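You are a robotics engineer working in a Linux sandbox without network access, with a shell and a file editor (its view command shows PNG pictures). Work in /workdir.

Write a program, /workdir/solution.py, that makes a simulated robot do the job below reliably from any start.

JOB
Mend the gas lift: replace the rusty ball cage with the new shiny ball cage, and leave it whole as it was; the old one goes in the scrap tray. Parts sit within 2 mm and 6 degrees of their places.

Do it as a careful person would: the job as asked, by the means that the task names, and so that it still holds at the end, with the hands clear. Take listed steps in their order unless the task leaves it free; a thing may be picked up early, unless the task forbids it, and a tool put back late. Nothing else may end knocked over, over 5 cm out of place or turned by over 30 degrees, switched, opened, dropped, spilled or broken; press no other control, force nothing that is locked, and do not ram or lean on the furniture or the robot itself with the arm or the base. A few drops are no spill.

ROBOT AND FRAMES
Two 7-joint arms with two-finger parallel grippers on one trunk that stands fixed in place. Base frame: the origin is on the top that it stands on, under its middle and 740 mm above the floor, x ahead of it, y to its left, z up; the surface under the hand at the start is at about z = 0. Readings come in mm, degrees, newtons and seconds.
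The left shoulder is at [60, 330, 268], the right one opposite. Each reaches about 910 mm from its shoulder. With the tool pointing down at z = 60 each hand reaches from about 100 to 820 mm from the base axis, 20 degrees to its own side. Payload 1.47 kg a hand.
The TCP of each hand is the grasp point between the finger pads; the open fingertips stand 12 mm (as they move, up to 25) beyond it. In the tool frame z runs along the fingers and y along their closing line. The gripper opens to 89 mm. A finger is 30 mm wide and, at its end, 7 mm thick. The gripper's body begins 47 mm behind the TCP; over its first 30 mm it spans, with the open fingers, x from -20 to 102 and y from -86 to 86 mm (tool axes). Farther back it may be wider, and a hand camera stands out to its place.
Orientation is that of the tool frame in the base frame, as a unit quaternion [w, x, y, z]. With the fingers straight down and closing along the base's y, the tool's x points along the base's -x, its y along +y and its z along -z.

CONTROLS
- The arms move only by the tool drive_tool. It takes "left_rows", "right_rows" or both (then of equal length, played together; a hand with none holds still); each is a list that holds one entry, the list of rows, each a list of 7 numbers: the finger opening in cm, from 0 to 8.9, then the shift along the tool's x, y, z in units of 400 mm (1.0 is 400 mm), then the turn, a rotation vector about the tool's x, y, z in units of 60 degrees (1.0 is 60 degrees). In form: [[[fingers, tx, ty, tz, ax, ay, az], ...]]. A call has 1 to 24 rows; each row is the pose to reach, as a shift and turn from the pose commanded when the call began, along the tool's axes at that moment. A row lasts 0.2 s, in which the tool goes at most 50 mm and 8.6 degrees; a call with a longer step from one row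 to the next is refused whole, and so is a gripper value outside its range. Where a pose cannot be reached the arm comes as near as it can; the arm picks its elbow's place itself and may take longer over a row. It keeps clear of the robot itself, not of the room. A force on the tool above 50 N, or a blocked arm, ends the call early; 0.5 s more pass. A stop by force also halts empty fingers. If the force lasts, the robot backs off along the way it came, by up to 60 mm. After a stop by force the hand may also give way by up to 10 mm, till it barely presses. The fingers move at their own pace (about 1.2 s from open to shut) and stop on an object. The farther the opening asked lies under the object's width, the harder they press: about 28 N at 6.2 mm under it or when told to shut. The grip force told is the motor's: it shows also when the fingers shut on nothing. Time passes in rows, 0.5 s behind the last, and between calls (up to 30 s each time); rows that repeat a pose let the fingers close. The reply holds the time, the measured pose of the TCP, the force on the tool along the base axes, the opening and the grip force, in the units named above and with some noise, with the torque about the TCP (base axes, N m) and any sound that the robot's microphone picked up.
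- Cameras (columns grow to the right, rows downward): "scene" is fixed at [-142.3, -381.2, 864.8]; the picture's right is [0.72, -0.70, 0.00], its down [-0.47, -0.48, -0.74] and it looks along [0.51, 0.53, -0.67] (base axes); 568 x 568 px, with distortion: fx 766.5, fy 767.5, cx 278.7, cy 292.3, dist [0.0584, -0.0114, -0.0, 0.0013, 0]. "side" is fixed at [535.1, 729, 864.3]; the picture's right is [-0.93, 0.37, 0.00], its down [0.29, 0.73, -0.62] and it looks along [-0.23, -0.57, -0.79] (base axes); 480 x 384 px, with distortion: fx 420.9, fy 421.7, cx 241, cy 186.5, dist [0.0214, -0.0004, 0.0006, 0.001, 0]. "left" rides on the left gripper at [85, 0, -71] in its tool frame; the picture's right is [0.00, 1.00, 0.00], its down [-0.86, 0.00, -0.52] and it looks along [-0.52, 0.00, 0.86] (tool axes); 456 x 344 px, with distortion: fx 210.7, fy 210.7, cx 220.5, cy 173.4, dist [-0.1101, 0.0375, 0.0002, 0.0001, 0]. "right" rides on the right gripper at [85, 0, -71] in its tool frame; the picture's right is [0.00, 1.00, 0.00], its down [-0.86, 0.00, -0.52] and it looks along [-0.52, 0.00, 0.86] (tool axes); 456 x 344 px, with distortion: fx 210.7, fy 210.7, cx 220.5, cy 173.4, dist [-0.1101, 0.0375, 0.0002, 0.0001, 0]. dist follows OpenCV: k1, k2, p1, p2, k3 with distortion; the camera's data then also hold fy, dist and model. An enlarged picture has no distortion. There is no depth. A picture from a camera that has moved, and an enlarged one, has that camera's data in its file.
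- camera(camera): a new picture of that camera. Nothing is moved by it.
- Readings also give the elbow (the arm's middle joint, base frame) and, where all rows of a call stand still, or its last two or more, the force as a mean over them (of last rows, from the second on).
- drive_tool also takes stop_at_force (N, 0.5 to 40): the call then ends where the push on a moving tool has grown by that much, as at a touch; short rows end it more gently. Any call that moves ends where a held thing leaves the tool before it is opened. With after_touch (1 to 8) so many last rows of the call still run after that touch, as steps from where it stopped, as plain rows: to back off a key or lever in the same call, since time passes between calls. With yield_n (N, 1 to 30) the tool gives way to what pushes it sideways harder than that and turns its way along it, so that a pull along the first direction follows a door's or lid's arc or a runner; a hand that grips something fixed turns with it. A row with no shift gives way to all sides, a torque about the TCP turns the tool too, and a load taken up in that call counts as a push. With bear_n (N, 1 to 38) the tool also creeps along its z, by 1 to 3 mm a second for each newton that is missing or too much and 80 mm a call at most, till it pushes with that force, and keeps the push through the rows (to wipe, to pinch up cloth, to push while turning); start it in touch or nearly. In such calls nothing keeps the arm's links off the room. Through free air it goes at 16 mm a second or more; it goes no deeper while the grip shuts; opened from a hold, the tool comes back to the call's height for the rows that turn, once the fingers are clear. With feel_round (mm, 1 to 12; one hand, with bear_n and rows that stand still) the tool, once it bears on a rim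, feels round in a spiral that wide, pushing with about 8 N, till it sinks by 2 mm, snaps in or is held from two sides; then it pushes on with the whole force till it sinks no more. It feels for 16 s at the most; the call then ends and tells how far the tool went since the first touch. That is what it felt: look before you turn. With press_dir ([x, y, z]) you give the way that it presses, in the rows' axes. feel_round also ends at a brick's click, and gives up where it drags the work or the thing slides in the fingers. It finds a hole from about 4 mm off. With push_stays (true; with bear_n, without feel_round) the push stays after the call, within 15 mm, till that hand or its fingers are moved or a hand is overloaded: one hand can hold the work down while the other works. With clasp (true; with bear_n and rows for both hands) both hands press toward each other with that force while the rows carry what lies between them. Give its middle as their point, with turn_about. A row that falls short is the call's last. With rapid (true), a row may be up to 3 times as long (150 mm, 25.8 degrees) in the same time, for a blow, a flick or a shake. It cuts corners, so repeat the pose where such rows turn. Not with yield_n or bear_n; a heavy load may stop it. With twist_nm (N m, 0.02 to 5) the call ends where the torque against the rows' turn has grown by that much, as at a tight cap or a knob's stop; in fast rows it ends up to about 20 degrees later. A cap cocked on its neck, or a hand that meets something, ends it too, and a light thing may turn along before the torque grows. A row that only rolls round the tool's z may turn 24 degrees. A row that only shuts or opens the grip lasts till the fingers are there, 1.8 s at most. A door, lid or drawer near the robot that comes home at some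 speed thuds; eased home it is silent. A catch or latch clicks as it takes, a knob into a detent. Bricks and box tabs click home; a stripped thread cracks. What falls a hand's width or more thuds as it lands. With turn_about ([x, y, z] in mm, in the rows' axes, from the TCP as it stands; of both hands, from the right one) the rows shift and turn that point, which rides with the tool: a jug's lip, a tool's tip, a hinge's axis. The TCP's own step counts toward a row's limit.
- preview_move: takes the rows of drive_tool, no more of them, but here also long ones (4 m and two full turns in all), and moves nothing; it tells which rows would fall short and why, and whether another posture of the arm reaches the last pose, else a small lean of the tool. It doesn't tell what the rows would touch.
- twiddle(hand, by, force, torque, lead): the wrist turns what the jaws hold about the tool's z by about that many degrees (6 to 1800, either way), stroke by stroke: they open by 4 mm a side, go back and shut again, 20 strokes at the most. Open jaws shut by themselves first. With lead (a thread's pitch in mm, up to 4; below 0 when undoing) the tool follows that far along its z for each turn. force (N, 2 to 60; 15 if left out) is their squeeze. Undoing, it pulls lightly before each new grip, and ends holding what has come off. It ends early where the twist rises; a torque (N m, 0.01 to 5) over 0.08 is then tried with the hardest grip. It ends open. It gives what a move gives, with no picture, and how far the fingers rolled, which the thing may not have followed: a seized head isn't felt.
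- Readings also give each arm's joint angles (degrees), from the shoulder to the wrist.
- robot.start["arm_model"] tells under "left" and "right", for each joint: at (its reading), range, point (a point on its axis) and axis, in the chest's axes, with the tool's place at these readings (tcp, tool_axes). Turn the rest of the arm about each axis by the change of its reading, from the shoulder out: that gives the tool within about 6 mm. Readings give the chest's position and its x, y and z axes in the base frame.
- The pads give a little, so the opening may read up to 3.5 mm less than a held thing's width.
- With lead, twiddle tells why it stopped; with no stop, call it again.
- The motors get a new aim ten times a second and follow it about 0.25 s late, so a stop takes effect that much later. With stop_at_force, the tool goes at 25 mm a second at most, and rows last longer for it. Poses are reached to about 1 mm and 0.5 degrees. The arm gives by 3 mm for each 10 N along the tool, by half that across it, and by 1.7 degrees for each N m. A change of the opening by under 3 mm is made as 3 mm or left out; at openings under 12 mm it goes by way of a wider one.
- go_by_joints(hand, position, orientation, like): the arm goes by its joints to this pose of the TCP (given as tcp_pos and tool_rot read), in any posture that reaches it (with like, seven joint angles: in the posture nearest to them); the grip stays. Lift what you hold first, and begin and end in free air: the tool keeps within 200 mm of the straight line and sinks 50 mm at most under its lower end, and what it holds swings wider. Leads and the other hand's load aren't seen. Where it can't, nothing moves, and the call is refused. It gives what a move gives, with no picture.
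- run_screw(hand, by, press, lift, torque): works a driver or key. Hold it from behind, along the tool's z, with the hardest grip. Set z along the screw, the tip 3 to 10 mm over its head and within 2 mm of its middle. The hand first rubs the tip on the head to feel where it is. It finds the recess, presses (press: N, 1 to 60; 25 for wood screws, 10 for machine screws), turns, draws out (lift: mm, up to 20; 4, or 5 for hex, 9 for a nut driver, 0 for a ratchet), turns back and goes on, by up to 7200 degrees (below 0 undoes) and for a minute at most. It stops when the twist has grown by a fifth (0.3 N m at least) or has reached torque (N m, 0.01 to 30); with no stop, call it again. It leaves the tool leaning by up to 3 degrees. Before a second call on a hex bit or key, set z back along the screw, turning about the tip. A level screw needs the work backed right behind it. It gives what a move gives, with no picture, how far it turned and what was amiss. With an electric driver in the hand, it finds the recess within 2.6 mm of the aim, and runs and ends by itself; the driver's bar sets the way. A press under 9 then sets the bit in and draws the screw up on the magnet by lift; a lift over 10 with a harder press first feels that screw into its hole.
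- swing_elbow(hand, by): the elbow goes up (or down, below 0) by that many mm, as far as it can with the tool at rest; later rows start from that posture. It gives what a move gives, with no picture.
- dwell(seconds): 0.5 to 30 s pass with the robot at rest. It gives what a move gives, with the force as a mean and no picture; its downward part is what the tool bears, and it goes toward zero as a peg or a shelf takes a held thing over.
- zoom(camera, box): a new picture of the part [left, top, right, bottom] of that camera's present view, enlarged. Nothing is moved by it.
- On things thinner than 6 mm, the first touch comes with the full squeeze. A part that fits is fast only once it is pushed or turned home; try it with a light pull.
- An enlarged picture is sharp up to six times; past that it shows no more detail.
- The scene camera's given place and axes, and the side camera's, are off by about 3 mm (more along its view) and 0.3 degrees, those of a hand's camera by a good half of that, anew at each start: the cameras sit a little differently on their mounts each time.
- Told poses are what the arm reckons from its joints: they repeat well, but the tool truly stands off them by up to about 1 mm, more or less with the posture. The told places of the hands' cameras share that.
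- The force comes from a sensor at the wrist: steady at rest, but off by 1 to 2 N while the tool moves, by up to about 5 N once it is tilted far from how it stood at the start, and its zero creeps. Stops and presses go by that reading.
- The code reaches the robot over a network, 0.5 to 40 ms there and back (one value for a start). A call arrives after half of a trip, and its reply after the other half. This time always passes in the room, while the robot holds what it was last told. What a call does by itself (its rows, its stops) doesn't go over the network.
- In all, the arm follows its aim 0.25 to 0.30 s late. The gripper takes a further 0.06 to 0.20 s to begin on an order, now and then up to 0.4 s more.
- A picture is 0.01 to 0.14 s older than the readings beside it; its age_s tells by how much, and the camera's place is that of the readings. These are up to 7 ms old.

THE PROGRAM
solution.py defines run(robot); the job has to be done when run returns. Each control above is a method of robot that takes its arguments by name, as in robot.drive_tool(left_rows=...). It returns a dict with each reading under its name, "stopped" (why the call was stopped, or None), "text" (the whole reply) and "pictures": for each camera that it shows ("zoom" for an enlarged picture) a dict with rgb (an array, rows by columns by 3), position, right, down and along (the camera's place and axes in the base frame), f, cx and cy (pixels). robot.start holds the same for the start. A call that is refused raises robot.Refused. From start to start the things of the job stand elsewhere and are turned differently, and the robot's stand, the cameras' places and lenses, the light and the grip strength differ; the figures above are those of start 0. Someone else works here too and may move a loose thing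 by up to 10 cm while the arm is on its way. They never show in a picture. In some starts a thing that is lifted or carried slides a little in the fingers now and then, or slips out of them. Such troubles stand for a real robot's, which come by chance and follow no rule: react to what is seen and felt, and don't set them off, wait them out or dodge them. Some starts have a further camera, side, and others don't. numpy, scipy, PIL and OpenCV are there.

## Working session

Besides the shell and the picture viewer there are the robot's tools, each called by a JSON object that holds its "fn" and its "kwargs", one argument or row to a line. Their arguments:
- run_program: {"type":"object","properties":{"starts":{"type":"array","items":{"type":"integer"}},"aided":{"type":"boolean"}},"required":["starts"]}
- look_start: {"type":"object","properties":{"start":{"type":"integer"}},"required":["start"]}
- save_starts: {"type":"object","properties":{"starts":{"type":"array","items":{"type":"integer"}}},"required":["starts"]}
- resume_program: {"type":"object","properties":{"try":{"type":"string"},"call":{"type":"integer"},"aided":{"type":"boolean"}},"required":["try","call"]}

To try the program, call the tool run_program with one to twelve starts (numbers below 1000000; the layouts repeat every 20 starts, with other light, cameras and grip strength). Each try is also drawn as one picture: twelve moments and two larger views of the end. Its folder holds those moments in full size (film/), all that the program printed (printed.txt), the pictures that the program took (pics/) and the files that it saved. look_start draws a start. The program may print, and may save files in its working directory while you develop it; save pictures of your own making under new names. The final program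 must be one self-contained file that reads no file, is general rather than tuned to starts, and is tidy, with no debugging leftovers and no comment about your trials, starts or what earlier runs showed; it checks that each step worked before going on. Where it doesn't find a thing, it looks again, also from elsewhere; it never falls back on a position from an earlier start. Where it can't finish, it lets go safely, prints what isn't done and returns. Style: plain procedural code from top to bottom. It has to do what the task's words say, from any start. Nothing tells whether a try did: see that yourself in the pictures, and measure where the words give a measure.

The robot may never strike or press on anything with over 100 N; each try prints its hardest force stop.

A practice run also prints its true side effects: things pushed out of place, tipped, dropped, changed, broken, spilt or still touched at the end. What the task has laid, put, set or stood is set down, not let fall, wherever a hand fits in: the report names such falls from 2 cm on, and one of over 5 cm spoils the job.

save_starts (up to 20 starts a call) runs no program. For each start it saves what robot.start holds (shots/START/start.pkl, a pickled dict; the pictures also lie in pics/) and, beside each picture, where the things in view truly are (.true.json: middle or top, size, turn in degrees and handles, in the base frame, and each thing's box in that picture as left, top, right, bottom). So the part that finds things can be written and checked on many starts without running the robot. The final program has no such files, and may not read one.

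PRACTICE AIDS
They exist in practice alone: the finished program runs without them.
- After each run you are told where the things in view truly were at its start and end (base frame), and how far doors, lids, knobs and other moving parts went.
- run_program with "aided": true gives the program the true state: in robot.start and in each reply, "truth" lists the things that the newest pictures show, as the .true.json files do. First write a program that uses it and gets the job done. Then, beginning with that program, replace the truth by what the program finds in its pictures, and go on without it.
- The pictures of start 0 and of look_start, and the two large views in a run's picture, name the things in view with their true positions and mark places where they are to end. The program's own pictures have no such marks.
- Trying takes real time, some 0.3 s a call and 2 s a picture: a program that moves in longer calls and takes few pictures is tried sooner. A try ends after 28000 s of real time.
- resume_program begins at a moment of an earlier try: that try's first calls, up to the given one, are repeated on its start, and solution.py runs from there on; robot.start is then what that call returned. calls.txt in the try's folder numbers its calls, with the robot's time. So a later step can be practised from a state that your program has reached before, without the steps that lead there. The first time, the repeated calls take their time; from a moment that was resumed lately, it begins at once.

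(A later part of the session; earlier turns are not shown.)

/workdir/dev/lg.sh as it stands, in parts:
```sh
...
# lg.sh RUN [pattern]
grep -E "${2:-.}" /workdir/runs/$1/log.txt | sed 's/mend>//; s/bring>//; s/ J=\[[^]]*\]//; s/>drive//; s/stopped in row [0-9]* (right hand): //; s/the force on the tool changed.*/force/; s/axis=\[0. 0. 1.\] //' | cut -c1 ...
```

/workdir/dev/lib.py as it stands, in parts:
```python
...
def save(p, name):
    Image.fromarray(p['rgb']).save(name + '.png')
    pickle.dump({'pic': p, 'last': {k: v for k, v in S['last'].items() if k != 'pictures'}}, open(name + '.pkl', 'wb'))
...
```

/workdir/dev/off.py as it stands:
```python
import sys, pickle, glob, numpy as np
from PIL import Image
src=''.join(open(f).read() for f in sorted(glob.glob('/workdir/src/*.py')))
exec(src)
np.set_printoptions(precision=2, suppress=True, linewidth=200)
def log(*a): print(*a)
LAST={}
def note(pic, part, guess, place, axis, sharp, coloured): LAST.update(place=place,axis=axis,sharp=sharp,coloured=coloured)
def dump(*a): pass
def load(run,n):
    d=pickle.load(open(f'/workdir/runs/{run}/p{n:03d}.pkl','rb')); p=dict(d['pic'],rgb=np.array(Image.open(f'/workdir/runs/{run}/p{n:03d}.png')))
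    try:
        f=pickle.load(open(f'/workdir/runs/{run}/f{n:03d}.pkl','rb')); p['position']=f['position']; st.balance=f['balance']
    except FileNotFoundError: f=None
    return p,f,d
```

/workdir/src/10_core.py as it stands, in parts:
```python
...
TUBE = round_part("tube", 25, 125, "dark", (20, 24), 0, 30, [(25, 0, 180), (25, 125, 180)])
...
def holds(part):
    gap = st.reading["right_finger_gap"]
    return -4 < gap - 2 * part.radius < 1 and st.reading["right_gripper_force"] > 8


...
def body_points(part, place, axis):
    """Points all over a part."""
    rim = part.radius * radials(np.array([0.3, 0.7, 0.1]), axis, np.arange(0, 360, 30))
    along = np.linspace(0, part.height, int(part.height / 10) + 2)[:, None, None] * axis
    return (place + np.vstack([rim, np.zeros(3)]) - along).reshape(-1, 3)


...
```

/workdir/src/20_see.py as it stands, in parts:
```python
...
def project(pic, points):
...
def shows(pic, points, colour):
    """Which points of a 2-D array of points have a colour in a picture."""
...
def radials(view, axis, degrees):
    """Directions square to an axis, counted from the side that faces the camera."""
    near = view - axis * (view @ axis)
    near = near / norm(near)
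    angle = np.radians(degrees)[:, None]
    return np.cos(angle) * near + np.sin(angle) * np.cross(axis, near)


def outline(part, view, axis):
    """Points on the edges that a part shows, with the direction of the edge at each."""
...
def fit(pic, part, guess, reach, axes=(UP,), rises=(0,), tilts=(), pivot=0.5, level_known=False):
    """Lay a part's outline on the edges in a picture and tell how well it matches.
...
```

```bash
cd /workdir; for s in 135 138 139; do echo == $s; grep -E "INJECT|AGAIN|hang tube|washer off|FAILED|PUT tube|heard" runs/038_start$s/log.txt | sed 's/.*>> /   >> /' | cut -c1-150 | head -48; done
```

```text
== 135
   >> heard: pop
   hang tube [-0.08  0.46 -6.68] -> [-0.68  0.25 19.18] axis [-0.  0. -1.]
   hang tube [-0.68  0.25 19.18] -> [-0.3   0.37 18.79] axis [ 0.  0. -1.]
   PUT tube [250.    10.   124.34] [250.46   9.44 124.29]
AGAIN the rusty cage did not come free
INJECT shift tray [143.73 -77.75] [198.77 -77.69]
INJECT shift upper race [248.82 131.65  19.77] [309.68 178.34  19.77]
INJECT shift tube [250.46   9.44 124.29] [219.29  53.15 124.29]
   hang tube [-0.28  0.5  -6.9 ] -> [-0.18  0.07 -6.91] axis [-0. -0. -1.]
   hang tube [-0.18  0.07 -6.91] -> [9.04 0.47 1.81] axis [ 0.22 -0.   -0.98]
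AGAIN the tube sits askew in the fingers
   hang tube [9.04 0.47 1.81] -> [8.99 0.1  1.73] axis [ 0.21 -0.   -0.98]
   PUT tube [280.    10.   124.34] None
   hang tube [ 0.01 -0.16 -7.03] -> [ 0.01  0.22 -7.52] axis [-0. -0. -1.]
   hang tube [ 0.01  0.22 -7.52] -> [ 0.    0.17 -7.52] axis [-0. -0. -1.]
   washer off [-0.15 -1.98  0.  ] spin 0.5939047053603481
   hang tube [ 0.    0.17 -7.52] -> [-0.03  0.18 -7.36] axis [-0. -0. -1.]
INJECT shift end washer [270.   -20.   127.34] [308.37 -34.7  127.34]
FAILED the end washer was not found within reach
== 138
   >> heard: pop
   hang tube [ 0.22  0.37 -6.56] -> [ 0.87  0.39 -6.53] axis [ 0.01  0.01 -1.  ]
   hang tube [ 0.87  0.39 -6.53] -> [ 0.31  0.3  -5.98] axis [ 0.01  0.01 -1.  ]
   PUT tube [180.    20.   124.44] [179.77  19.43 124.19]
AGAIN the rusty cage did not come free
INJECT shift tray [ 426.16 -219.57] [ 373.1  -169.75]
INJECT shift upper race [278.91 140.48  19.71] [199.36 154.25  19.71]
INJECT shift tube [179.77  19.43 124.19] [208.94 -24.67 124.19]
   hang tube [-0.7  -0.07 -6.72] -> [-0.7  -0.12 -7.01] axis [ 0.01 -0.   -1.  ]
   hang tube [-0.7  -0.12 -7.01] -> [ 8.51  0.27 -5.02] axis [ 0.24 -0.   -0.97]
AGAIN the tube sits askew in the fingers
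   hang tube [ 8.51  0.27 -5.02] -> [ 9.41  0.55 -5.44] axis [ 0.27 -0.   -0.96]
   PUT tube [340.   -80.   124.44] None
   hang tube [ 0.7   0.12 -7.33] -> [ 0.73  0.33 -7.4 ] axis [ 0.01  0.   -1.  ]
   hang tube [ 0.73  0.33 -7.4 ] -> [ 7.72  0.21 -7.26] axis [ 0.22  0.   -0.98]
AGAIN the tube sits askew in the fingers
   hang tube [ 7.72  0.21 -7.26] -> [ 8.26  0.19 -7.69] axis [ 0.24  0.   -0.97]
   PUT tube [200.   -20.   124.44] None
   hang tube [-0.47  0.23 -6.96] -> [-0.07  0.23 -6.65] axis [-0.  0. -1.]
   hang tube [-0.07  0.23 -6.65] -> [ 8.27  0.15 -3.61] axis [ 0.23  0.   -0.97]
AGAIN the tube sits askew in the fingers
   hang tube [ 8.27  0.15 -3.61] -> [ 8.64  0.51 -3.86] axis [ 0.24  0.   -0.97]
   PUT tube [170.    50.   124.44] None
   hang tube [-0.45  0.02 -6.98] -> [-0.21  0.08 -7.28] axis [ 0.01 -0.   -1.  ]
   hang tube [-0.21  0.08 -7.28] -> [ 8.41  0.17 -7.34] axis [ 0.23 -0.   -0.97]
AGAIN the tube sits askew in the fingers
   hang tube [ 8.41  0.17 -7.34] -> [ 8.54  0.18 -7.41] axis [ 0.24 -0.   -0.97]
   PUT tube [ 330.   -110.    124.44] None
   hang tube [ 0.16  0.21 -6.7 ] -> [ 0.36 -0.04 -6.41] axis [ 0. -0. -1.]
   hang tube [ 0.36 -0.04 -6.41] -> [ 0.89 -0.01 -6.29] axis [ 0.01 -0.   -1.  ]
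   washer off [-2.91  0.81  0.  ] spin -0.06749548811806338
   PUT tube [326.92  50.11 169.24] [327.71  50.23 168.82]
INJECT shift cap [280.   140.24  16.82] [328.87 124.7   16.82]
   >> heard: snap
INJECT shift rusty cage [ 432.9  -219.71    8.23] [ 449.33 -146.99    8.23]
== 139
   >> heard: pop
   hang tube [-0.52 -0.05 -7.4 ] -> [-0.23 -0.03 -7.07] axis [ 0. -0. -1.]
   hang tube [-0.23 -0.03 -7.07] -> [-0.74  0.   -6.94] axis [-0.01 -0.   -1.  ]
   PUT tube [ 400.   -130.    124.54] [ 398.65 -130.    124.35]
AGAIN the rusty cage did not come free
AGAIN the rusty cage did not come free
INJECT shift tray [272.47 -66.46] [324.86 -61.97]
INJECT shift upper race [349.41 120.28  19.81] [366.25 157.46  19.81]
INJECT shift tube [ 398.65 -130.    124.35] [ 369.04 -150.54  124.35]
   hang tube [ 0.71  0.05 -6.77] -> [ 0.56  0.27 -6.87] axis [ 0.    0.01 -1.  ]
   hang tube [ 0.56  0.27 -6.87] -> [ 0.73 -0.1  -6.83] axis [ 0.02  0.01 -1.  ]
   washer off [-6.3  -1.63  0.  ] spin 0.06789953335847887
   hang tube [ 0.73 -0.1  -6.83] -> [-0.86  0.16 -6.32] axis [-0.01  0.01 -1.  ]
INJECT shift end washer [ 430.   -130.    127.54] [ 341.11 -147.99  127.54]
FAILED the end washer was not found within reach
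```

```bash
cd /workdir; n=$(grep -n "AGAIN the tube sits" runs/038_start138/log.txt | sed -n 2p | cut -d: -f1); sed -n "$((n-50)),$((n+2))p" runs/038_start138/log.txt | cut -c1-220 | awk '/FIT/{c++; if(c>12) next} {print}'
```

```text
#269 [282.9] attempt>park>set_down>let_go>move_z>drive r p=[346.5, -80.9, 159.1] ypr=[-7.4 15.7 -0.1] F=[0.2, -0.3, 0.5] g=59.3/0.0 J=[  22   -3   13  131   12   64 -144]
#271 [283.9] attempt>lies_at>inspect>hover>fly>drive r p=[346.7, -81.0, 159.1] ypr=[-7.4 15.7 -0.1] F=[0.1, -0.4, 0.3] g=59.3/0.0 J=[  22   -3   13  131   12   64 -144]
#272 [285.1] attempt>lies_at>inspect>hover>fly>drive r p=[340.5, -80.5, 184.5] ypr=[-7.5  0.4  0.3] F=[0.3, -0.1, 0.4] g=59.3/0.0 J=[  24  -16   17  140    6   55 -136]
#273   pic p058 attempt>lies_at>inspect>hover
   FIT p058 tube guess=[340.   -80.   124.44] got=[333.1  -82.86 128.78] axis=[0. 0. 1.] sharp=0.23 col=0.23
   FIT p058 tube guess=[402.5  -80.    24.44] got=[271.97 -81.51  27.87] axis=[-1.    0.02  0.  ] sharp=0.36 col=0.00
   mouth tube 0.0 0.0 0.0 seen 0.32
   PUT tube [340.   -80.   124.44] None
#275 [286.7] attempt>mount>bring>locate>locate>inspect>hover>fly>drive r p=[340.7, -80.4, 184.6] ypr=[-7.3  0.4  0.3] F=[0.2, -0.1, 0.5] g=59.3/0.1 J=[  24  -16   17  140    6   55 -136]
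#276   pic p059 attempt>mount>bring>locate>locate>inspect>hover
   FIT p059 tube guess=[340.   -80.   124.44] got=[334.1  -83.54 127.93] axis=[0. 0. 1.] sharp=0.24 col=0.21
   FIT p059 tube guess=[402.5  -80.    24.44] got=[272.4  -82.63  27.17] axis=[-1.    0.01  0.  ] sharp=0.36 col=0.00
   mouth tube 0.0 0.0 0.0 seen 0.32
#278 [288.5] attempt>mount>bring>locate>locate>inspect>hover>fly>drive r p=[340.4, -80.6, 214.6] ypr=[-7.3  0.4  0.3] F=[0.1, 0.0, 0.6] g=59.3/0.0 J=[  24  -18   16  137    6   61 -136]
#279   pic p060 attempt>mount>bring>locate>locate>inspect>hover
   FIT p060 tube guess=[340.   -80.   124.44] got=[335.65 -75.89 100.4 ] axis=[0. 0. 1.] sharp=0.55 col=0.62
   FIT p060 tube guess=[402.5  -80.    24.44] got=[342.13 -11.83  12.33] axis=[-0.35  0.94  0.  ] sharp=0.25 col=0.00
#281 [292.6] attempt>mount>bring>locate>locate>search>surveys>survey>fly>drive r p=[300.7, -100.9, 370.2] ypr=[-0.2 25.   0.3] F=[0.2, -0.3, 0.1] g=88.8/0.0 J=[  24  -11    7  105   15  107 -147]
#282   pic p061 attempt>mount>bring>locate>locate>search>surveys>survey
#283   pic p062 attempt>mount>bring>locate>locate>search>sightings
   FIT p062 tube guess=[344.   -92.   124.44] got=[323.72 -77.04 120.75] axis=[0. 0. 1.] sharp=0.87 col=0.93
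#285 [295.3] attempt>mount>bring>locate>locate>search>inspect>hover>fly>drive r p=[324.0, -77.4, 211.5] ypr=[-7.7  0.5  0.1] F=[0.1, -0.1, 0.3] g=60.0/0.1 J=[  26  -20   16  139    7   61 -134]
#286   pic p063 attempt>mount>bring>locate>locate>search>inspect>hover
   FIT p063 tube guess=[323.72 -77.04 120.75] got=[323.45 -77.35 123.4 ] axis=[0. 0. 1.] sharp=0.97 col=0.91
#288 [296.7] attempt>mount>bring>locate>locate>search>inspect>hover>fly>drive r p=[324.0, -77.7, 183.9] ypr=[-7.8  0.5  0.1] F=[0.1, 0.1, 0.4] g=60.0/0.1 J=[  26  -18   17  142    6   56 -134]
#289   pic p064 attempt>mount>bring>locate>locate>search>inspect>hover
   FIT p064 tube guess=[323.45 -77.35 123.4 ] got=[322.96 -77.12 124.13] axis=[0. 0. 1.] sharp=0.98 col=0.87
#291 [297.8] attempt>mount>bring>take>grip>set_fingers>drive r p=[323.9, -77.5, 183.8] ypr=[-7.8  0.5  0.1] F=[0.1, -0.1, 0.3] g=60.0/0.0 J=[  26  -18   17  142    6   56 -134]
#292 [298.9] attempt>mount>bring>take>grip>fly>drive r p=[323.2, -77.5, 153.4] ypr=[-7.8  0.5  0.1] F=[0.1, -0.2, 0.4] g=60.0/0.0 J=[  26  -15   17  145    6   50 -133]
#293 [301.0] attempt>mount>bring>take>grip>lower>move_z>drive r p=[323.3, -77.3, 123.7] ypr=[-7.7  0.5  0.1] F=[0.2, 0.0, 0.4] g=60.0/0.1 J=[  26  -11   18  147    5   44 -133]
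#294 [302.9] attempt>mount>bring>take>grip>lower>move_z>drive r p=[323.4, -77.1, 117.9] ypr=[-7.8  0.5  0.1] F=[0.2, 0.0, 0.6] g=60.0/0.0 J=[  26  -10   18  147    5   43 -132]
#295 [303.9] attempt>mount>bring>take>grip>trim>drive r p=[323.6, -77.1, 116.9] ypr=[-7.8  0.5  0.1] F=[0.3, 0.0, 0.4] g=60.0/0.1 J=[  26  -10   18  148    5   42 -132]
#296 [305.8] attempt>mount>bring>take>grip>set_fingers>drive r p=[323.6, -77.3, 116.8] ypr=[-7.8  0.4  0.2] F=[0.1, -0.4, 0.6] g=49.2/27.1 J=[  26  -10   18  148    5   42 -133]
#297 [307.5] attempt>mount>bring>take>move_z>drive r p=[323.2, -77.5, 141.5] ypr=[-7.8  0.5  0.1] F=[0.5, 0.2, -2.5] g=49.2/26.8 J=[  26  -14   17  146    6   47 -133]
#298   pic p065 attempt>mount>bring>take>check_hold
   FIT p065 tube guess=[322.58 -77.31 148.83] got=[322.58 -77.09 148.9 ] axis=[-0.01  0.    1.  ] sharp=0.77 col=0.84
   hang tube [ 0.7   0.12 -7.33] -> [ 0.73  0.33 -7.4 ] axis [ 0.01  0.   -1.  ]
#299 [309.9] attempt>mount>bring>thread>fly>drive r p=[324.4, -78.0, 335.3] ypr=[-7.8  0.5  0.1] F=[0.3, -0.2, -2.8] g=49.2/26.9 J=[  25  -23   15  121    6   82 -135]
#300 [311.7] attempt>mount>bring>thread>fly>drive r p=[328.1, 49.9, 335.6] ypr=[-7.7  0.5  0.1] F=[0.0, -0.1, -2.7] g=49.2/26.6 J=[  28   -3   25  102    2   80 -119]
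#301 [312.6] attempt>mount>bring>thread>fly>drive r p=[328.7, 49.3, 328.3] ypr=[-7.8  0.5  0.1] F=[0.2, -0.2, -2.6] g=49.2/26.6 J=[  28   -3   25  104    2   79 -119]
#302   pic p066 attempt>mount>bring>thread>check_hold
   FIT p066 tube guess=[328.08  49.71 335.7 ] got=[327.42  49.81 335.88] axis=[-0.01  0.    1.  ] sharp=0.67 col=0.77
   FIT p066 tube guess=[328.13  49.7  341.7 ] got=[305.67  53.   341.21] axis=[-0.38  0.05  0.92] sharp=0.57 col=0.69
   hang tube [ 0.73  0.33 -7.4 ] -> [ 7.72  0.21 -7.26] axis [ 0.22  0.   -0.98]
AGAIN the tube sits askew in the fingers
#305 [315.9] attempt>park>set_down>fly>drive r p=[328.7, 49.0, 337.4] ypr=[-7.8  0.5  0.1] F=[0.2, -0.1, -2.6] g=49.2/25.8 J=[  28   -3   25  102    2   81 -119]
#306 [317.6] attempt>park>set_down>fly>drive r p=[206.7, -21.6, 337.9] ypr=[-7.9 12.9 -0.1] F=[0.1, -0.2, -2.7] g=49.2/25.9 J=[  31  -24   20  120   19   90 -125]
```

```bash
cd /workdir; grep -E "FIT p066" runs/038_start138/log.txt | cut -c1-170; grep -B8 "AGAIN the tube sits" runs/038_start135/log.txt | grep -E "FIT|pic" | cut -c1-170; python - <<'EOF'
exec(open('/workdir/dev/off.py').read())
p,f,d=load('038_start138',66)
ims=[]
for pl,ax in (((327.42,49.81,335.88),(-0.01,0,1)),):
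    im=p['rgb'].copy(); pl=np.array(pl); ax=np.array(ax,float)
    for u,v in project(p,pl+outline(TUBE,p['position']-pl,ax)[0])[::2]: cv2.circle(im,(int(u),int(v)),1,(0,255,255),-1)
    ims.append(im)
tcp=np.array(d['last']['right_tcp_pos']); w,x,y,z=d['last']['right_tool_rot']; rot=Rotation.from_quat([x,y,z,w]).as_matrix()
pl=tcp+rot@(7.72,0.21,-7.26); ax=rot@(0.22,0,-0.98)
im=p['rgb'].copy()
for u,v in project(p,pl+outline(TUBE,p['position']-pl,ax)[0])[::2]: cv2.circle(im,(int(u),int(v)),1,(0,255,255),-1)
Image.fromarray(np.hstack([p['rgb'],ims[0],im])).save('/workdir/pics/a.png')
EOF
```

```text
   FIT p066 tube guess=[328.08  49.71 335.7 ] got=[327.42  49.81 335.88] axis=[-0.01  0.    1.  ] sharp=0.67 col=0.77
   FIT p066 tube guess=[328.13  49.7  341.7 ] got=[305.67  53.   341.21] axis=[-0.38  0.05  0.92] sharp=0.57 col=0.69
   FIT p066 tube guess=[328.08  49.71 335.7 ] got=[321.14  50.54 335.63] axis=[-0.21  0.03  0.98] sharp=0.68 col=0.78
   FIT p066 tube guess=[328.03  49.73 329.7 ] got=[320.81  50.98 325.53] axis=[-0.25  0.04  0.97] sharp=0.58 col=0.76
   FIT p066 tube guess=[327.99  49.74 323.7 ] got=[320.84  50.52 323.69] axis=[-0.25  0.04  0.97] sharp=0.58 col=0.76
   FIT p066 tube guess=[327.94  49.76 317.7 ] got=[307.15  55.13 316.21] axis=[-0.38  0.05  0.92] sharp=0.52 col=0.53
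   FIT p066 tube guess=[327.89  49.77 311.71] got=[310.61  52.3  308.1 ] axis=[-0.37  0.05  0.93] sharp=0.53 col=0.58
   FIT p066 tube guess=[327.84  49.79 305.71] got=[311.93  51.11 304.94] axis=[-0.37  0.05  0.93] sharp=0.49 col=0.60
   FIT p074 tube guess=[173.86 200.47 341.11] got=[181.87 197.3  342.34] axis=[-0.03  0.    1.  ] sharp=0.42 col=0.19
   FIT p074 tube guess=[173.87 200.46 335.11] got=[148.95 204.15 333.36] axis=[-0.37  0.05  0.93] sharp=0.51 col=0.67
   FIT p074 tube guess=[173.88 200.45 329.11] got=[164.8  202.05 326.37] axis=[-0.22  0.03  0.98] sharp=0.77 col=0.84
   FIT p074 tube guess=[173.89 200.44 323.11] got=[183.77 199.36 320.95] axis=[ 0.1  -0.01  0.99] sharp=0.64 col=0.70
   FIT p074 tube guess=[173.9  200.42 317.11] got=[183.71 199.36 320.97] axis=[ 0.1  -0.01  0.99] sharp=0.64 col=0.70
   FIT p074 tube guess=[173.91 200.41 311.11] got=[168.76 201.53 307.54] axis=[-0.24  0.03  0.97] sharp=0.51 col=0.68
   FIT p074 tube guess=[173.93 200.4  305.11] got=[168.57 202.58 302.86] axis=[-0.25  0.03  0.97] sharp=0.51 col=0.68
```

View /workdir/pics/a.png

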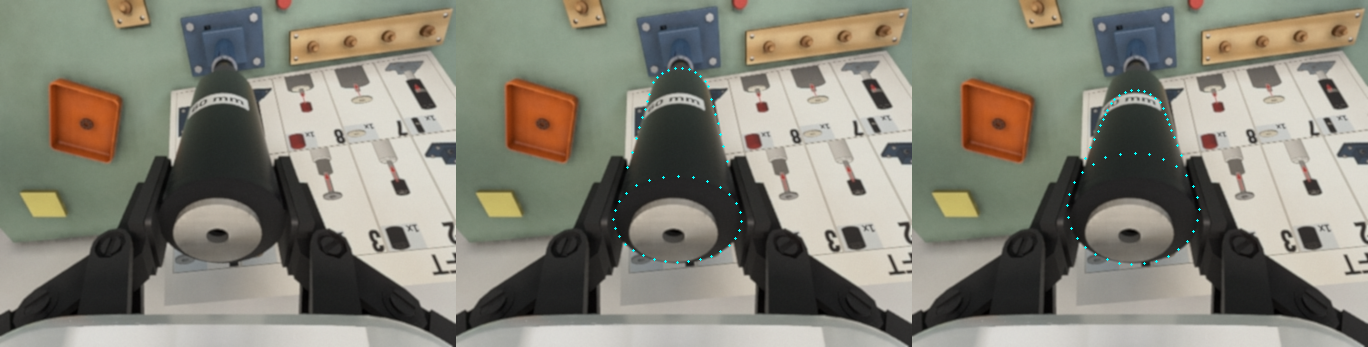

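```bash
cd /workdir; cat > dev/t8.py <<'EOF'
exec(open('/workdir/dev/off.py').read())
import re, os
from multiprocessing import Pool
cases=[]
for run in sorted(os.listdir('/workdir/runs')):
    if not re.match(r'0(2[6-9]|3\d)_',run) or not os.path.exists(f'/workdir/runs/{run}/log.txt'): continue
    L=open(f'/workdir/runs/{run}/log.txt').read().split('\n')
    for i,l in enumerate(L):
        m=re.match(r'#\d+\s+pic p(\d+) .*check_hold',l)
        if m and i+1<len(L):
            f=re.match(r'\s+FIT p\d+ (.*?) guess=\[(.*?)\] got=\[(.*?)\] axis=\[(.*?)\] sharp=([\d.]+)',L[i+1])
            if f: cases.append((run,int(m[1]),f[1],np.array(f[2].split(),float),np.array(f[3].split(),float),np.array(f[4].split(),float),float(f[5])))
pickle.dump(cases,open('/workdir/dev/holds.pkl','wb'))
import collections
for name in set(c[2] for c in cases):
    s=np.array([c[6] for c in cases if c[2]==name]); print(name,len(s),np.percentile(s,[0,2,5,10,25,50]).round(2))
c=[c for c in cases if c[2]=='tube'][-1]
p,f,d=load(c[0],c[1]); print([t for t in d['truth'] if t['name']=='lift tube'])
EOF
python dev/t8.py; grep "FIT p074" runs/038_start135/log.txt | head -2 | cut -c1-170; nproc
```

```text
cap 354 [0.69 0.82 0.9  0.92 0.94 0.95]
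end washer 72 [0.77 0.83 0.86 0.87 0.89 0.92]
shiny cage 174 [0.48 0.88 0.9  0.92 0.94 0.96]
rusty cage 186 [0.81 0.82 0.84 0.86 0.88 0.9 ]
tube 444 [0.2  0.62 0.7  0.73 0.77 0.81]
upper race 323 [0.67 0.7  0.76 0.79 0.87 0.91]
[{'name': 'lift tube', 'centre': [375.0, 150.0, 274.0], 'size': [50.0, 50.0, 125.0], 'yaw': -89.0, 'tilt': 1, 'foot_top_z': [211.0, 337.0]}]
   FIT p074 tube guess=[173.87 200.46 335.11] got=[174.83 200.73 332.57] axis=[ 0.02 -0.    1.  ] sharp=0.47 col=0.37
   FIT p074 tube guess=[173.86 200.47 341.11] got=[181.87 197.3  342.34] axis=[-0.03  0.    1.  ] sharp=0.42 col=0.19
2
```

```bash
cd /workdir; cat > dev/t9.py <<'EOF'
exec(open('/workdir/dev/off.py').read())
import re, os
from multiprocessing import Pool
cases=[c for c in pickle.load(open('/workdir/dev/holds.pkl','rb')) if c[2]=='tube']
def pose(d):
    tcp=np.array(d['last']['right_tcp_pos']); w,x,y,z=d['last']['right_tool_rot']; return tcp,Rotation.from_quat([x,y,z,w]).as_matrix()
def spill(pic,part,found):
    hull=cv2.convexHull(project(pic,body_points(part,found.place,found.axis)).astype(np.int32))
    out=[]
    view=pic['position']-found.place
    big=SimpleNamespace(**vars(part)); big.radius+=5; big.height+=16
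    pts=body_points(big,found.place+4*found.axis,found.axis)
    return 0
def work(c):
    run,n,_,guess,got,ax,sh=c
    pic,f,d=load(run,n)
    t=[t for t in d['truth'] or [] if t['name']=='lift tube']
    if not t: return None
    tcp,rot=pose(d); part=TUBE
    axis=ax if sh>0.7 else -rot[:,2] if rot[2,2]<-0.97 else ax
    found = fit(pic, part, guess, 5, [axis], (-5, 0, 5), [rot[:, 1]])
    fits=[]
    if found.sharp<0.78 or norm(found.place-guess)>4:
        leaning = [Rotation.from_rotvec(rot[:, 1] * tilt, degrees=True).apply(axis) for tilt in sorted(range(-42, 43, 7), key=abs)]
        fits = [fit(pic, part, guess + sunk * rot[:, 2], 12, leaning, (0,), [rot[:, 1]], pivot=0.25) for sunk in np.arange(-6, part.depth + 1, 6)]
        fits += [fit(pic, part, guess + sunk * rot[:, 2], 5, [axis], (0,), [rot[:, 1]]) for sunk in np.arange(-6, part.depth + 1, 6)]
    return dict(run=run,n=n,guess=guess,axis=axis,truth=t[0],tcp=tcp,rot=rot,fits=[vars(found)]+[vars(x) for x in fits])
if __name__=='__main__':
    with Pool(2) as P: R=[r for r in P.map(work,cases) if r]
    pickle.dump(R,open('/workdir/dev/holdfits.pkl','wb')); print(len(R), sum(len(r['fits'])>1 for r in R))
EOF
time OMP_NUM_THREADS=1 python dev/t9.py
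```

```text
392 125
real	3m7.136s
user	5m4.071s
sys	0m19.746s
```

```bash
cd /workdir; cat > dev/t10.py <<'EOF'
exec(open('/workdir/dev/off.py').read())
R=pickle.load(open('/workdir/dev/holdfits.pkl','rb'))
def err(r,f):
    mid=f['place']-f['axis']*62.5
    return norm(mid-r['truth']['centre']), abs(np.degrees(np.arccos(np.clip(f['axis'][2],-1,1)))-r['truth']['tilt'])
def halo(pic,f):
    """share of dark just outside of the far end and the flanks"""
    place,axis=f['place'],f['axis']; view=pic['position']-place
    out=radials(view,axis,np.arange(-60,61,10))
    pts=place+25*out-np.array([135,145,155])[:,None,None]*axis
    return shows(pic,pts,'dark').mean()
def silhouette(pic,f):
    inner=np.zeros(pic['rgb'].shape[:2],np.uint8)
    cv2.fillConvexPoly(inner,cv2.convexHull(project(pic,body_points(TUBE,f['place'],f['axis'])).astype(np.int32)),1)
    band=cv2.dilate(inner,np.ones((17,17),np.uint8))&~cv2.dilate(inner,np.ones((5,5),np.uint8))
    dark=pic['rgb'].max(-1)<0.38*255
    return dark[band>0].mean()
rules={
 'now':lambda r,F:(max(F[:8],key=lambda f:f['sharp']+f['good']) if F[0]['sharp']<.7 or norm(F[0]['place']-r['guess'])>4 else F[0]),
}
for w in (0.1,0.2,0.3,.5):
    rules[f'halo{w}']=lambda r,F,w=w:(max(F[:8],key=lambda f:f['sharp']+f['good']*0-w*f['halo']) if F[0]['sharp']<.7 or norm(F[0]['place']-r['guess'])>4 else F[0])
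    rules[f'halo{w}all']=lambda r,F,w=w:(max(F,key=lambda f:f['sharp']-w*f['halo']) if F[0]['sharp']<.7 or norm(F[0]['place']-r['guess'])>4 else F[0])
    rules[f'halo{w}all78']=lambda r,F,w=w:(max(F,key=lambda f:f['sharp']-w*f['halo']))
for w in (0.5,1):
    rules[f'sil{w}all']=lambda r,F,w=w:(max(F,key=lambda f:f['sharp']-w*f['sil']) if F[0]['sharp']<.7 or norm(F[0]['place']-r['guess'])>4 else F[0])
    rules[f'sil{w}all78']=lambda r,F,w=w:(max(F,key=lambda f:f['sharp']-w*f['sil']))
rules['oracle']=lambda r,F:min(F,key=lambda f:err(r,f)[0])
for r in R:
    pic,_,d=load(r['run'],r['n'])
    for f in r['fits']: f['halo']=halo(pic,f); f['sil']=silhouette(pic,f)
for k,rule in rules.items():
    bad=[]
    for r in R:
        F=[r['fits'][0]]+[f if abs((f['place']-r['tcp'])@r['rot'][:,1])<3 else dict(f,sharp=0,good=False) for f in r['fits'][1:]]
        f=rule(r,F); e=err(r,f)
        if e[0]>4 or e[1]>4 or not f['good']: bad.append(f"{r['run'][:3]}/{r['run'][9:]}/{r['n']}:{e[0]:.0f},{e[1]:.0f}{'' if f['good'] else 'ng'}")
    print(k,len(bad),' '.join(bad)[:330])
EOF
python dev/t10.py
```

```text
now 30 027/45/50:7,15 030/60/41:7,12 034/99/16:7,7 036/121/41:12,8 036/121/42:11,8 036/121/52:4,14 036/121/53:3,9 036/122/15:3,13 036/122/27:11,9 036/124/73:35,33 036/124/74:11,175ng 036/124/75:10,175ng 036/124/76:10,175ng 036/124/77:11,175ng 036/124/78:10,175ng 036/124/79:11,175ng 036/124/80:10,175ng 036/126/44:13,7 037/134/20:6,10 03
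halo0.1 28 034/99/16:7,7 036/121/41:12,8 036/121/42:11,8 036/121/52:4,14 036/121/53:3,9 036/122/15:9,20 036/122/27:11,9 036/124/73:19,12ng 036/124/74:11,175ng 036/124/75:10,175ng 036/124/76:10,175ng 036/124/77:11,175ng 036/124/78:10,175ng 036/124/79:11,175ng 036/124/80:10,175ng 036/126/44:13,7 037/134/20:5,3 038/135/74:6,12 038/135/75:5,12
halo0.1all 22 036/121/42:11,8 036/121/53:3,9 036/122/27:11,9 036/124/73:19,12ng 036/124/74:11,175ng 036/124/75:10,175ng 036/124/76:10,175ng 036/124/77:11,175ng 036/124/78:10,175ng 036/124/79:11,175ng 036/124/80:10,175ng 036/126/44:13,7 038/135/75:5,12 038/138/56:11,18 038/138/57:6,9 038/138/66:8,12 038/138/67:7,8 038/138/73:9,14 038/138/74:8,
halo0.1all78 30 030/66/51:11,6 030/69/15:10,19 030/69/41:12,5 031/76/16:6,13 034/93/45:12,4 036/121/53:3,9 036/122/27:11,9 036/123/15:10,6 036/123/45:10,6 036/124/73:19,12ng 036/124/74:11,175ng 036/124/75:10,175ng 036/124/76:10,175ng 036/124/77:11,175ng 036/124/78:10,175ng 036/124/79:11,175ng 036/124/80:10,175ng 036/126/43:12,7 036/126/44:13,7 
halo0.2 27 034/99/16:7,7 036/121/41:12,8 036/121/42:11,8 036/121/53:3,9 036/122/15:9,20 036/122/27:11,9 036/124/73:19,12ng 036/124/74:11,175ng 036/124/75:10,175ng 036/124/76:10,175ng 036/124/77:11,175ng 036/124/78:10,175ng 036/124/79:11,175ng 036/124/80:10,175ng 036/126/44:13,7 037/134/20:5,3 038/135/74:6,12 038/135/75:5,12 038/138/56:11,1
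halo0.2all 22 036/121/42:11,8 036/121/53:3,9 036/122/27:11,9 036/124/73:19,12ng 036/124/74:11,175ng 036/124/75:10,175ng 036/124/76:10,175ng 036/124/77:11,175ng 036/124/78:10,175ng 036/124/79:11,175ng 036/124/80:10,175ng 036/126/44:13,7 038/135/75:5,12 038/138/56:11,18 038/138/57:6,9 038/138/66:10,18 038/138/67:7,8 038/138/73:9,14 038/138/74:8
halo0.2all78 31 030/66/51:11,6 030/69/15:10,19 030/69/41:12,5 033/84/15:9,6 034/93/45:12,4 036/121/53:3,9 036/122/27:11,9 036/123/15:10,6 036/123/45:9,18 036/124/73:19,12ng 036/124/74:11,175ng 036/124/75:10,175ng 036/124/76:10,175ng 036/124/77:11,175ng 036/124/78:10,175ng 036/124/79:11,175ng 036/124/80:10,175ng 036/125/15:5,5 036/126/43:12,7 03
halo0.3 26 034/99/16:7,7 036/121/41:12,8 036/121/42:11,8 036/121/53:3,9 036/122/15:9,20 036/122/27:11,9 036/124/73:14,14 036/124/74:11,175ng 036/124/75:10,175ng 036/124/76:10,175ng 036/124/77:11,175ng 036/124/78:10,175ng 036/124/79:11,175ng 036/124/80:10,175ng 036/126/44:13,7 037/134/20:5,3 038/135/74:6,12 038/135/75:5,12 038/138/56:11,18 
halo0.3all 21 036/121/42:11,8 036/121/53:3,9 036/122/27:11,9 036/124/73:14,14 036/124/74:11,175ng 036/124/75:10,175ng 036/124/76:10,175ng 036/124/77:11,175ng 036/124/78:10,175ng 036/124/79:11,175ng 036/124/80:10,175ng 036/126/44:13,7 038/135/75:5,12 038/138/56:11,18 038/138/57:6,9 038/138/66:10,18 038/138/67:7,8 038/138/74:8,12 038/138/83:8,1
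halo0.3all78 30 030/66/51:11,6 030/69/15:10,19 030/69/41:12,5 033/84/15:9,6 034/93/45:12,4 036/121/53:20,3ng 036/122/27:11,9 036/123/15:10,6 036/123/45:9,18 036/124/73:14,14 036/124/74:11,175ng 036/124/75:10,175ng 036/124/76:10,175ng 036/124/77:11,175ng 036/124/78:10,175ng 036/124/79:11,175ng 036/124/80:10,175ng 036/125/15:5,5 036/126/43:12,7 0
halo0.5 27 030/60/41:5,5 034/99/16:7,7 036/121/41:12,8 036/121/42:11,8 036/121/53:3,9 036/122/15:9,20 036/122/27:11,9 036/124/73:14,14 036/124/74:11,175ng 036/124/75:10,175ng 036/124/76:10,175ng 036/124/77:11,175ng 036/124/78:10,175ng 036/124/79:11,175ng 036/124/80:10,175ng 036/126/44:13,7 037/134/20:5,3 038/135/74:6,12 038/135/75:5,12 038
halo0.5all 21 036/121/42:11,8 036/121/53:3,9 036/122/27:11,9 036/124/73:14,14 036/124/74:11,175ng 036/124/75:10,175ng 036/124/76:10,175ng 036/124/77:11,175ng 036/124/78:10,175ng 036/124/79:11,175ng 036/124/80:10,175ng 036/126/44:13,7 038/135/75:5,12 038/138/56:11,18 038/138/57:6,9 038/138/66:10,18 038/138/67:7,8 038/138/74:8,12 038/138/83:9,2
halo0.5all78 32 030/66/51:11,6 030/69/15:10,19 032/81/25:8,21 033/84/15:9,6 034/93/45:12,4 034/97/15:9,7 036/116/45:9,19 036/121/53:20,3ng 036/122/27:11,9 036/123/15:10,6 036/123/45:9,18 036/124/73:14,14 036/124/74:11,175ng 036/124/75:10,175ng 036/124/76:10,175ng 036/124/77:11,175ng 036/124/78:10,175ng 036/124/79:11,175ng 036/124/80:10,175ng 03
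sil0.5all 22 036/121/42:11,8 036/121/53:3,9 036/122/27:11,9 036/124/73:32,33ng 036/124/74:11,175ng 036/124/75:10,175ng 036/124/76:10,175ng 036/124/77:11,175ng 036/124/78:10,175ng 036/124/79:11,175ng 036/124/80:10,175ng 036/126/44:13,7 038/135/75:5,12 038/138/56:11,18 038/138/57:6,9 038/138/66:8,12 038/138/67:7,8 038/138/73:10,23 038/138/74:8
sil0.5all78 30 030/66/51:11,6 030/69/41:12,5 033/88/16:12,6 036/121/42:11,8 036/121/53:3,9 036/122/27:11,9 036/123/15:10,6 036/123/45:10,6 036/124/73:32,33ng 036/124/74:11,175ng 036/124/75:10,175ng 036/124/76:10,175ng 036/124/77:11,175ng 036/124/78:10,175ng 036/124/79:11,175ng 036/124/80:10,175ng 036/125/15:5,5 036/126/43:12,7 036/126/44:13,7 
sil1all 19 036/121/42:11,8 036/121/53:3,9 036/122/27:11,9 036/124/73:14,14 036/124/74:11,175ng 036/124/75:10,175ng 036/124/76:10,175ng 036/124/77:11,175ng 036/124/78:10,175ng 036/124/79:11,175ng 036/124/80:10,175ng 036/126/44:13,7 038/135/75:5,12 038/138/56:11,18 038/138/57:6,9 038/138/67:7,8 038/138/73:10,23 038/138/74:8,12 038/138/84:7,1
sil1all78 34 030/65/16:8,6 030/66/51:11,6 030/69/41:12,5 033/84/15:9,6 033/88/16:12,6 034/97/42:9,7 036/115/47:36,6 036/121/42:11,8 036/121/53:3,9 036/122/27:11,9 036/123/15:10,6 036/123/45:10,6 036/124/73:14,14 036/124/74:11,175ng 036/124/75:10,175ng 036/124/76:10,175ng 036/124/77:11,175ng 036/124/78:10,175ng 036/124/79:11,175ng 036/124/80:
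oracle 16 036/121/53:2,7ng 036/122/27:7,20ng 036/124/73:2,3ng 036/124/74:11,175ng 036/124/75:10,175ng 036/124/76:10,175ng 036/124/77:11,175ng 036/124/78:10,175ng 036/124/79:11,175ng 036/124/80:10,175ng 036/126/44:1,23ng 038/135/75:5,12 038/138/57:6,9 038/138/67:7,8 038/138/74:7,12 038/138/84:5,3ng
```

```bash
cd /workdir; cat > dev/t11.py <<'EOF'
exec(open('/workdir/dev/t10.py').read().split('rules={')[0])
for r in R:
    F=r['fits']
    if len(F)<2: continue
    ok=[f for f in F if abs((f['place']-r['tcp'])@r['rot'][:,1])<3]
    E=[err(r,f) for f in ok]
    right=[f['sharp'] for f,e in zip(ok,E) if e[0]<4 and e[1]<4]
    wrong=[(round(f['sharp'],2),round(e[0]),round(np.degrees(np.arccos(min(1,f['axis']@r['axis']))))) for f,e in zip(ok,E) if e[0]>=4 or e[1]>=4]
    e0=err(r,F[0])
    if not right or (wrong and max(wrong)[0]>max(right)-0.04) or e0[0]>4 or e0[1]>4:
        print(r['run'][:3],r['run'][9:],r['n'],'tilt',r['truth']['tilt'],f"narrow {F[0]['sharp']:.2f} e={e0[0]:.0f},{e0[1]:.0f}",'right',round(max(right),2) if right else None,'wrong',max(wrong) if wrong else None)
EOF
python dev/t11.py | sed 's/np.float64//g' | head -70
```

```text
027 41 53 tilt 0 narrow 0.76 e=1,0 right 0.76 wrong ((0.73), 6, 13)
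027 44 37 tilt 0 narrow 0.76 e=2,0 right 0.76 wrong ((0.73), 10, 6)
027 44 38 tilt 0 narrow 0.71 e=1,0 right 0.71 wrong ((0.68), 7, 5)
027 45 50 tilt 0 narrow 0.68 e=2,0 right 0.68 wrong ((0.69), 7, 15)
030 60 41 tilt 1 narrow 0.77 e=2,1 right 0.77 wrong ((0.77), 7, 13)
030 64 15 tilt 0 narrow 0.77 e=4,0 right 0.77 wrong ((0.73), 13, 7)
030 65 16 tilt 0 narrow 0.77 e=1,0 right 0.77 wrong ((0.75), 8, 7)
030 66 51 tilt 0 narrow 0.75 e=2,0 right 0.75 wrong ((0.77), 11, 6)
030 66 52 tilt 0 narrow 0.75 e=3,0 right 0.76 wrong ((0.74), 12, 7)
030 69 15 tilt 0 narrow 0.73 e=1,0 right 0.73 wrong ((0.72), 10, 19)
030 69 41 tilt 1 narrow 0.70 e=2,0 right 0.7 wrong ((0.71), 12, 6)
031 62 16 tilt 0 narrow 0.50 e=14,0 right 0.89 wrong ((0.76), 5, 1)
031 62 56 tilt 0 narrow 0.77 e=1,0 right 0.77 wrong ((0.74), 10, 19)
031 74 16 tilt 1 narrow 0.76 e=2,1 right 0.76 wrong ((0.74), 5, 2)
031 76 16 tilt 0 narrow 0.77 e=2,0 right 0.77 wrong ((0.8), 6, 13)
032 78 24 tilt 0 narrow 0.74 e=1,0 right 0.74 wrong ((0.72), 9, 6)
032 81 25 tilt 0 narrow 0.70 e=1,0 right 0.7 wrong ((0.67), 5, 14)
032 82 27 tilt 0 narrow 0.77 e=3,0 right 0.77 wrong ((0.76), 12, 7)
032 83 24 tilt 0 narrow 0.77 e=1,0 right 0.77 wrong ((0.76), 4, 13)
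033 84 15 tilt 0 narrow 0.74 e=1,0 right 0.74 wrong ((0.72), 9, 6)
033 88 16 tilt 0 narrow 0.77 e=2,0 right 0.78 wrong ((0.77), 12, 6)
033 89 43 tilt 1 narrow 0.73 e=1,1 right 0.73 wrong ((0.69), 9, 7)
034 93 45 tilt 0 narrow 0.70 e=2,0 right 0.7 wrong ((0.75), 20, 7)
034 93 47 tilt 0 narrow 0.77 e=2,1 right 0.77 wrong ((0.75), 7, 0)
034 97 42 tilt 0 narrow 0.76 e=1,0 right 0.76 wrong ((0.73), 9, 7)
034 98 48 tilt 0 narrow 0.76 e=2,0 right 0.76 wrong ((0.76), 4, 0)
034 99 16 tilt 0 narrow 0.59 e=13,0 right 0.92 wrong ((0.77), 8, 6)
036 115 47 tilt 0 narrow 0.77 e=2,0 right 0.77 wrong ((0.75), 11, 6)
036 116 15 tilt 0 narrow 0.75 e=1,0 right 0.75 wrong ((0.75), 5, 14)
036 121 41 tilt 0 narrow 0.56 e=17,1 right 0.86 wrong ((0.82), 12, 8)
036 121 42 tilt 0 narrow 0.77 e=11,8 right 0.79 wrong ((0.78), 11, 4)
036 121 52 tilt 0 narrow 0.68 e=1,0 right 0.71 wrong ((0.7), 4, 14)
036 121 53 tilt 9 narrow 0.72 e=3,9 right None wrong ((0.73), 3, 0)
036 122 15 tilt 0 narrow 0.46 e=8,2 right 0.76 wrong ((0.67), 3, 13)
036 122 27 tilt 72 narrow 0.30 e=23,17 right None wrong ((0.72), 11, 28)
036 122 28 tilt 32 narrow 0.63 e=24,32 right 0.9 wrong ((0.77), 6, 26)
036 123 15 tilt 0 narrow 0.75 e=1,0 right 0.76 wrong ((0.77), 10, 7)
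036 123 45 tilt 0 narrow 0.70 e=1,1 right 0.7 wrong ((0.72), 10, 6)
036 124 73 tilt 90 narrow 0.89 e=11,0 right 0.56 wrong ((0.96), 19, 11)
036 125 15 tilt 0 narrow 0.72 e=2,0 right 0.72 wrong ((0.71), 5, 5)
036 126 17 tilt 0 narrow 0.73 e=3,0 right 0.73 wrong ((0.72), 12, 6)
036 126 41 tilt 0 narrow 0.76 e=3,0 right 0.76 wrong ((0.74), 12, 6)
036 126 43 tilt 0 narrow 0.70 e=2,0 right 0.7 wrong ((0.75), 12, 7)
036 126 44 tilt 0 narrow 0.57 e=21,3 right None wrong ((0.67), 13, 7)
037 129 15 tilt 0 narrow 0.76 e=1,0 right 0.76 wrong ((0.72), 8, 6)
037 134 20 tilt 4 narrow 0.60 e=6,4 right 0.86 wrong ((0.67), 6, 13)
037 134 21 tilt 17 narrow 0.65 e=6,5 right 0.92 wrong ((0.7), 6, 14)
038 135 17 tilt 0 narrow 0.50 e=20,1 right 0.82 wrong ((0.74), 6, 10)
038 135 74 tilt 0 narrow 0.42 e=5,2 right 0.8 wrong ((0.79), 6, 12)
038 135 75 tilt 12 narrow 0.77 e=5,12 right None wrong ((0.78), 5, 0)
038 138 15 tilt 0 narrow 0.69 e=2,1 right 0.69 wrong ((0.69), 9, 20)
038 138 56 tilt 0 narrow 0.68 e=2,1 right 0.68 wrong ((0.69), 11, 19)
038 138 57 tilt 10 narrow 0.72 e=6,9 right None wrong ((0.8), 6, 0)
038 138 65 tilt 0 narrow 0.74 e=2,0 right 0.75 wrong ((0.83), 14, 8)
038 138 66 tilt 1 narrow 0.65 e=2,0 right 0.65 wrong ((0.71), 8, 13)
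038 138 67 tilt 9 narrow 0.74 e=7,8 right None wrong ((0.83), 14, 17)
038 138 73 tilt 0 narrow 0.65 e=2,0 right 0.65 wrong ((0.68), 9, 13)
038 138 74 tilt 12 narrow 0.70 e=8,12 right None wrong ((0.71), 7, 0)
038 138 83 tilt 0 narrow 0.67 e=2,1 right 0.67 wrong ((0.72), 8, 13)
038 138 84 tilt 11 narrow 0.73 e=7,11 right None wrong ((0.73), 9, 7)
038 138 90 tilt 0 narrow 0.63 e=3,0 right 0.63 wrong ((0.7), 8, 13)
038 140 65 tilt 0 narrow 0.45 e=14,0 right 0.82 wrong ((0.79), 10, 7)
```

```bash
cd /workdir; cat > dev/t11.py <<'EOF'
exec(open('/workdir/dev/t10.py').read().split('rules={')[0])
for pen in (0,0.08,0.13,0.18):
  for lim in (3,4):
    for trig in (0.7,0.78):
        bad=[]
        for r in R:
            if r['run']=='036_start124' and r['n']>73: continue
            F=r['fits']
            ok=[F[0]]+[f for f in F[1:] if abs((f['place']-r['tcp'])@r['rot'][:,1])<3]
            if F[0]['sharp']>=trig and norm(F[0]['place']-r['guess'])<=4: f=F[0]
            else: f=max(ok,key=lambda f:f['sharp']-pen*(f['axis']@r['axis']<np.cos(np.radians(lim))))
            e=err(r,f)
            if e[0]>4.5 or e[1]>4 or not f['good']: bad.append(f"{r['run'][1:3]}/{r['run'][9:]}/{r['n']}:{e[0]:.0f},{e[1]:.0f}{'' if f['good'] else 'ng'}")
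        print(pen,lim,trig,len(bad),' '.join(bad)[:260])
EOF
python dev/t11.py
```

```text
0 3 0.7 17 27/45/50:7,15 30/60/41:7,12 36/121/42:11,8 36/121/53:3,9 36/122/27:11,9 36/124/73:19,12ng 36/126/44:13,7 38/135/75:5,12 38/138/56:11,18 38/138/57:6,9 38/138/66:8,12 38/138/67:7,8 38/138/73:9,14 38/138/74:8,12 38/138/83:8,13 38/138/84:7,11 38/138/90:8,13
0 3 0.78 24 27/45/50:7,15 30/60/41:7,12 30/66/51:11,6 30/69/41:12,5 31/76/16:6,13 34/93/45:20,6 36/121/53:3,9 36/122/27:11,9 36/123/15:10,6 36/123/45:10,6 36/124/73:19,12ng 36/126/43:12,7 36/126/44:13,7 38/135/75:5,12 38/138/56:11,18 38/138/57:6,10 38/138/65:14,8 38/138/6
0 4 0.7 17 27/45/50:7,15 30/60/41:7,12 36/121/42:11,8 36/121/53:3,9 36/122/27:11,9 36/124/73:19,12ng 36/126/44:13,7 38/135/75:5,12 38/138/56:11,18 38/138/57:6,9 38/138/66:8,12 38/138/67:7,8 38/138/73:9,14 38/138/74:8,12 38/138/83:8,13 38/138/84:7,11 38/138/90:8,13
0 4 0.78 24 27/45/50:7,15 30/60/41:7,12 30/66/51:11,6 30/69/41:12,5 31/76/16:6,13 34/93/45:20,6 36/121/53:3,9 36/122/27:11,9 36/123/15:10,6 36/123/45:10,6 36/124/73:19,12ng 36/126/43:12,7 36/126/44:13,7 38/135/75:5,12 38/138/56:11,18 38/138/57:6,10 38/138/65:14,8 38/138/6
0.08 3 0.7 10 36/121/42:11,8 36/121/53:3,9 36/122/27:11,9 36/124/73:11,0 36/126/44:13,7 38/135/75:5,12 38/138/57:6,9 38/138/67:7,8 38/138/74:8,12 38/138/84:7,11
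0.08 3 0.78 11 34/93/45:12,4 36/121/53:3,9 36/122/27:11,9 36/124/73:11,0 36/126/44:13,7 38/135/75:5,12 38/138/57:6,10 38/138/65:14,8 38/138/67:14,7 38/138/74:7,12 38/138/84:7,11
0.08 4 0.7 10 36/121/42:11,8 36/121/53:3,9 36/122/27:11,9 36/124/73:11,0 36/126/44:13,7 38/135/75:5,12 38/138/57:6,9 38/138/67:7,8 38/138/74:8,12 38/138/84:7,11
0.08 4 0.78 11 34/93/45:12,4 36/121/53:3,9 36/122/27:11,9 36/124/73:11,0 36/126/44:13,7 38/135/75:5,12 38/138/57:6,10 38/138/65:14,8 38/138/67:14,7 38/138/74:7,12 38/138/84:7,11
0.13 3 0.7 10 36/121/42:11,8 36/121/53:3,9 36/122/27:11,9 36/124/73:11,0 36/126/44:13,7 38/135/75:5,12 38/138/57:6,9 38/138/67:7,8 38/138/74:8,12 38/138/84:7,11
0.13 3 0.78 10 34/93/45:12,4 36/121/53:3,9 36/122/27:11,9 36/124/73:11,0 36/126/44:13,7 38/135/75:5,12 38/138/57:6,10 38/138/67:8,9 38/138/74:7,12 38/138/84:7,11
0.13 4 0.7 10 36/121/42:11,8 36/121/53:3,9 36/122/27:11,9 36/124/73:11,0 36/126/44:21,3ng 38/135/75:5,12 38/138/57:6,9 38/138/67:7,8 38/138/74:8,12 38/138/84:7,11
0.13 4 0.78 10 34/93/45:12,4 36/121/53:3,9 36/122/27:11,9 36/124/73:11,0 36/126/44:21,3ng 38/135/75:5,12 38/138/57:6,10 38/138/67:8,9 38/138/74:7,12 38/138/84:7,11
0.18 3 0.7 10 36/121/42:11,8 36/121/53:3,9 36/122/27:11,9 36/124/73:11,0 36/126/44:14,2ng 38/135/75:5,12 38/138/57:6,9 38/138/67:7,8 38/138/74:8,12 38/138/84:7,11
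0.18 3 0.78 10 34/93/45:12,4 36/121/53:3,9 36/122/27:11,9 36/124/73:11,0 36/126/44:14,2ng 38/135/75:5,12 38/138/57:6,10 38/138/67:8,9 38/138/74:7,12 38/138/84:7,11
0.18 4 0.7 10 36/121/42:11,8 36/121/53:3,9 36/122/27:11,9 36/124/73:11,0 36/126/44:21,3ng 38/135/75:5,12 38/138/57:6,9 38/138/67:7,8 38/138/74:8,12 38/138/84:7,11
0.18 4 0.78 10 34/93/45:12,4 36/121/53:3,9 36/122/27:11,9 36/124/73:11,0 36/126/44:21,3ng 38/135/75:5,12 38/138/57:6,10 38/138/67:8,9 38/138/74:7,12 38/138/84:7,11
```

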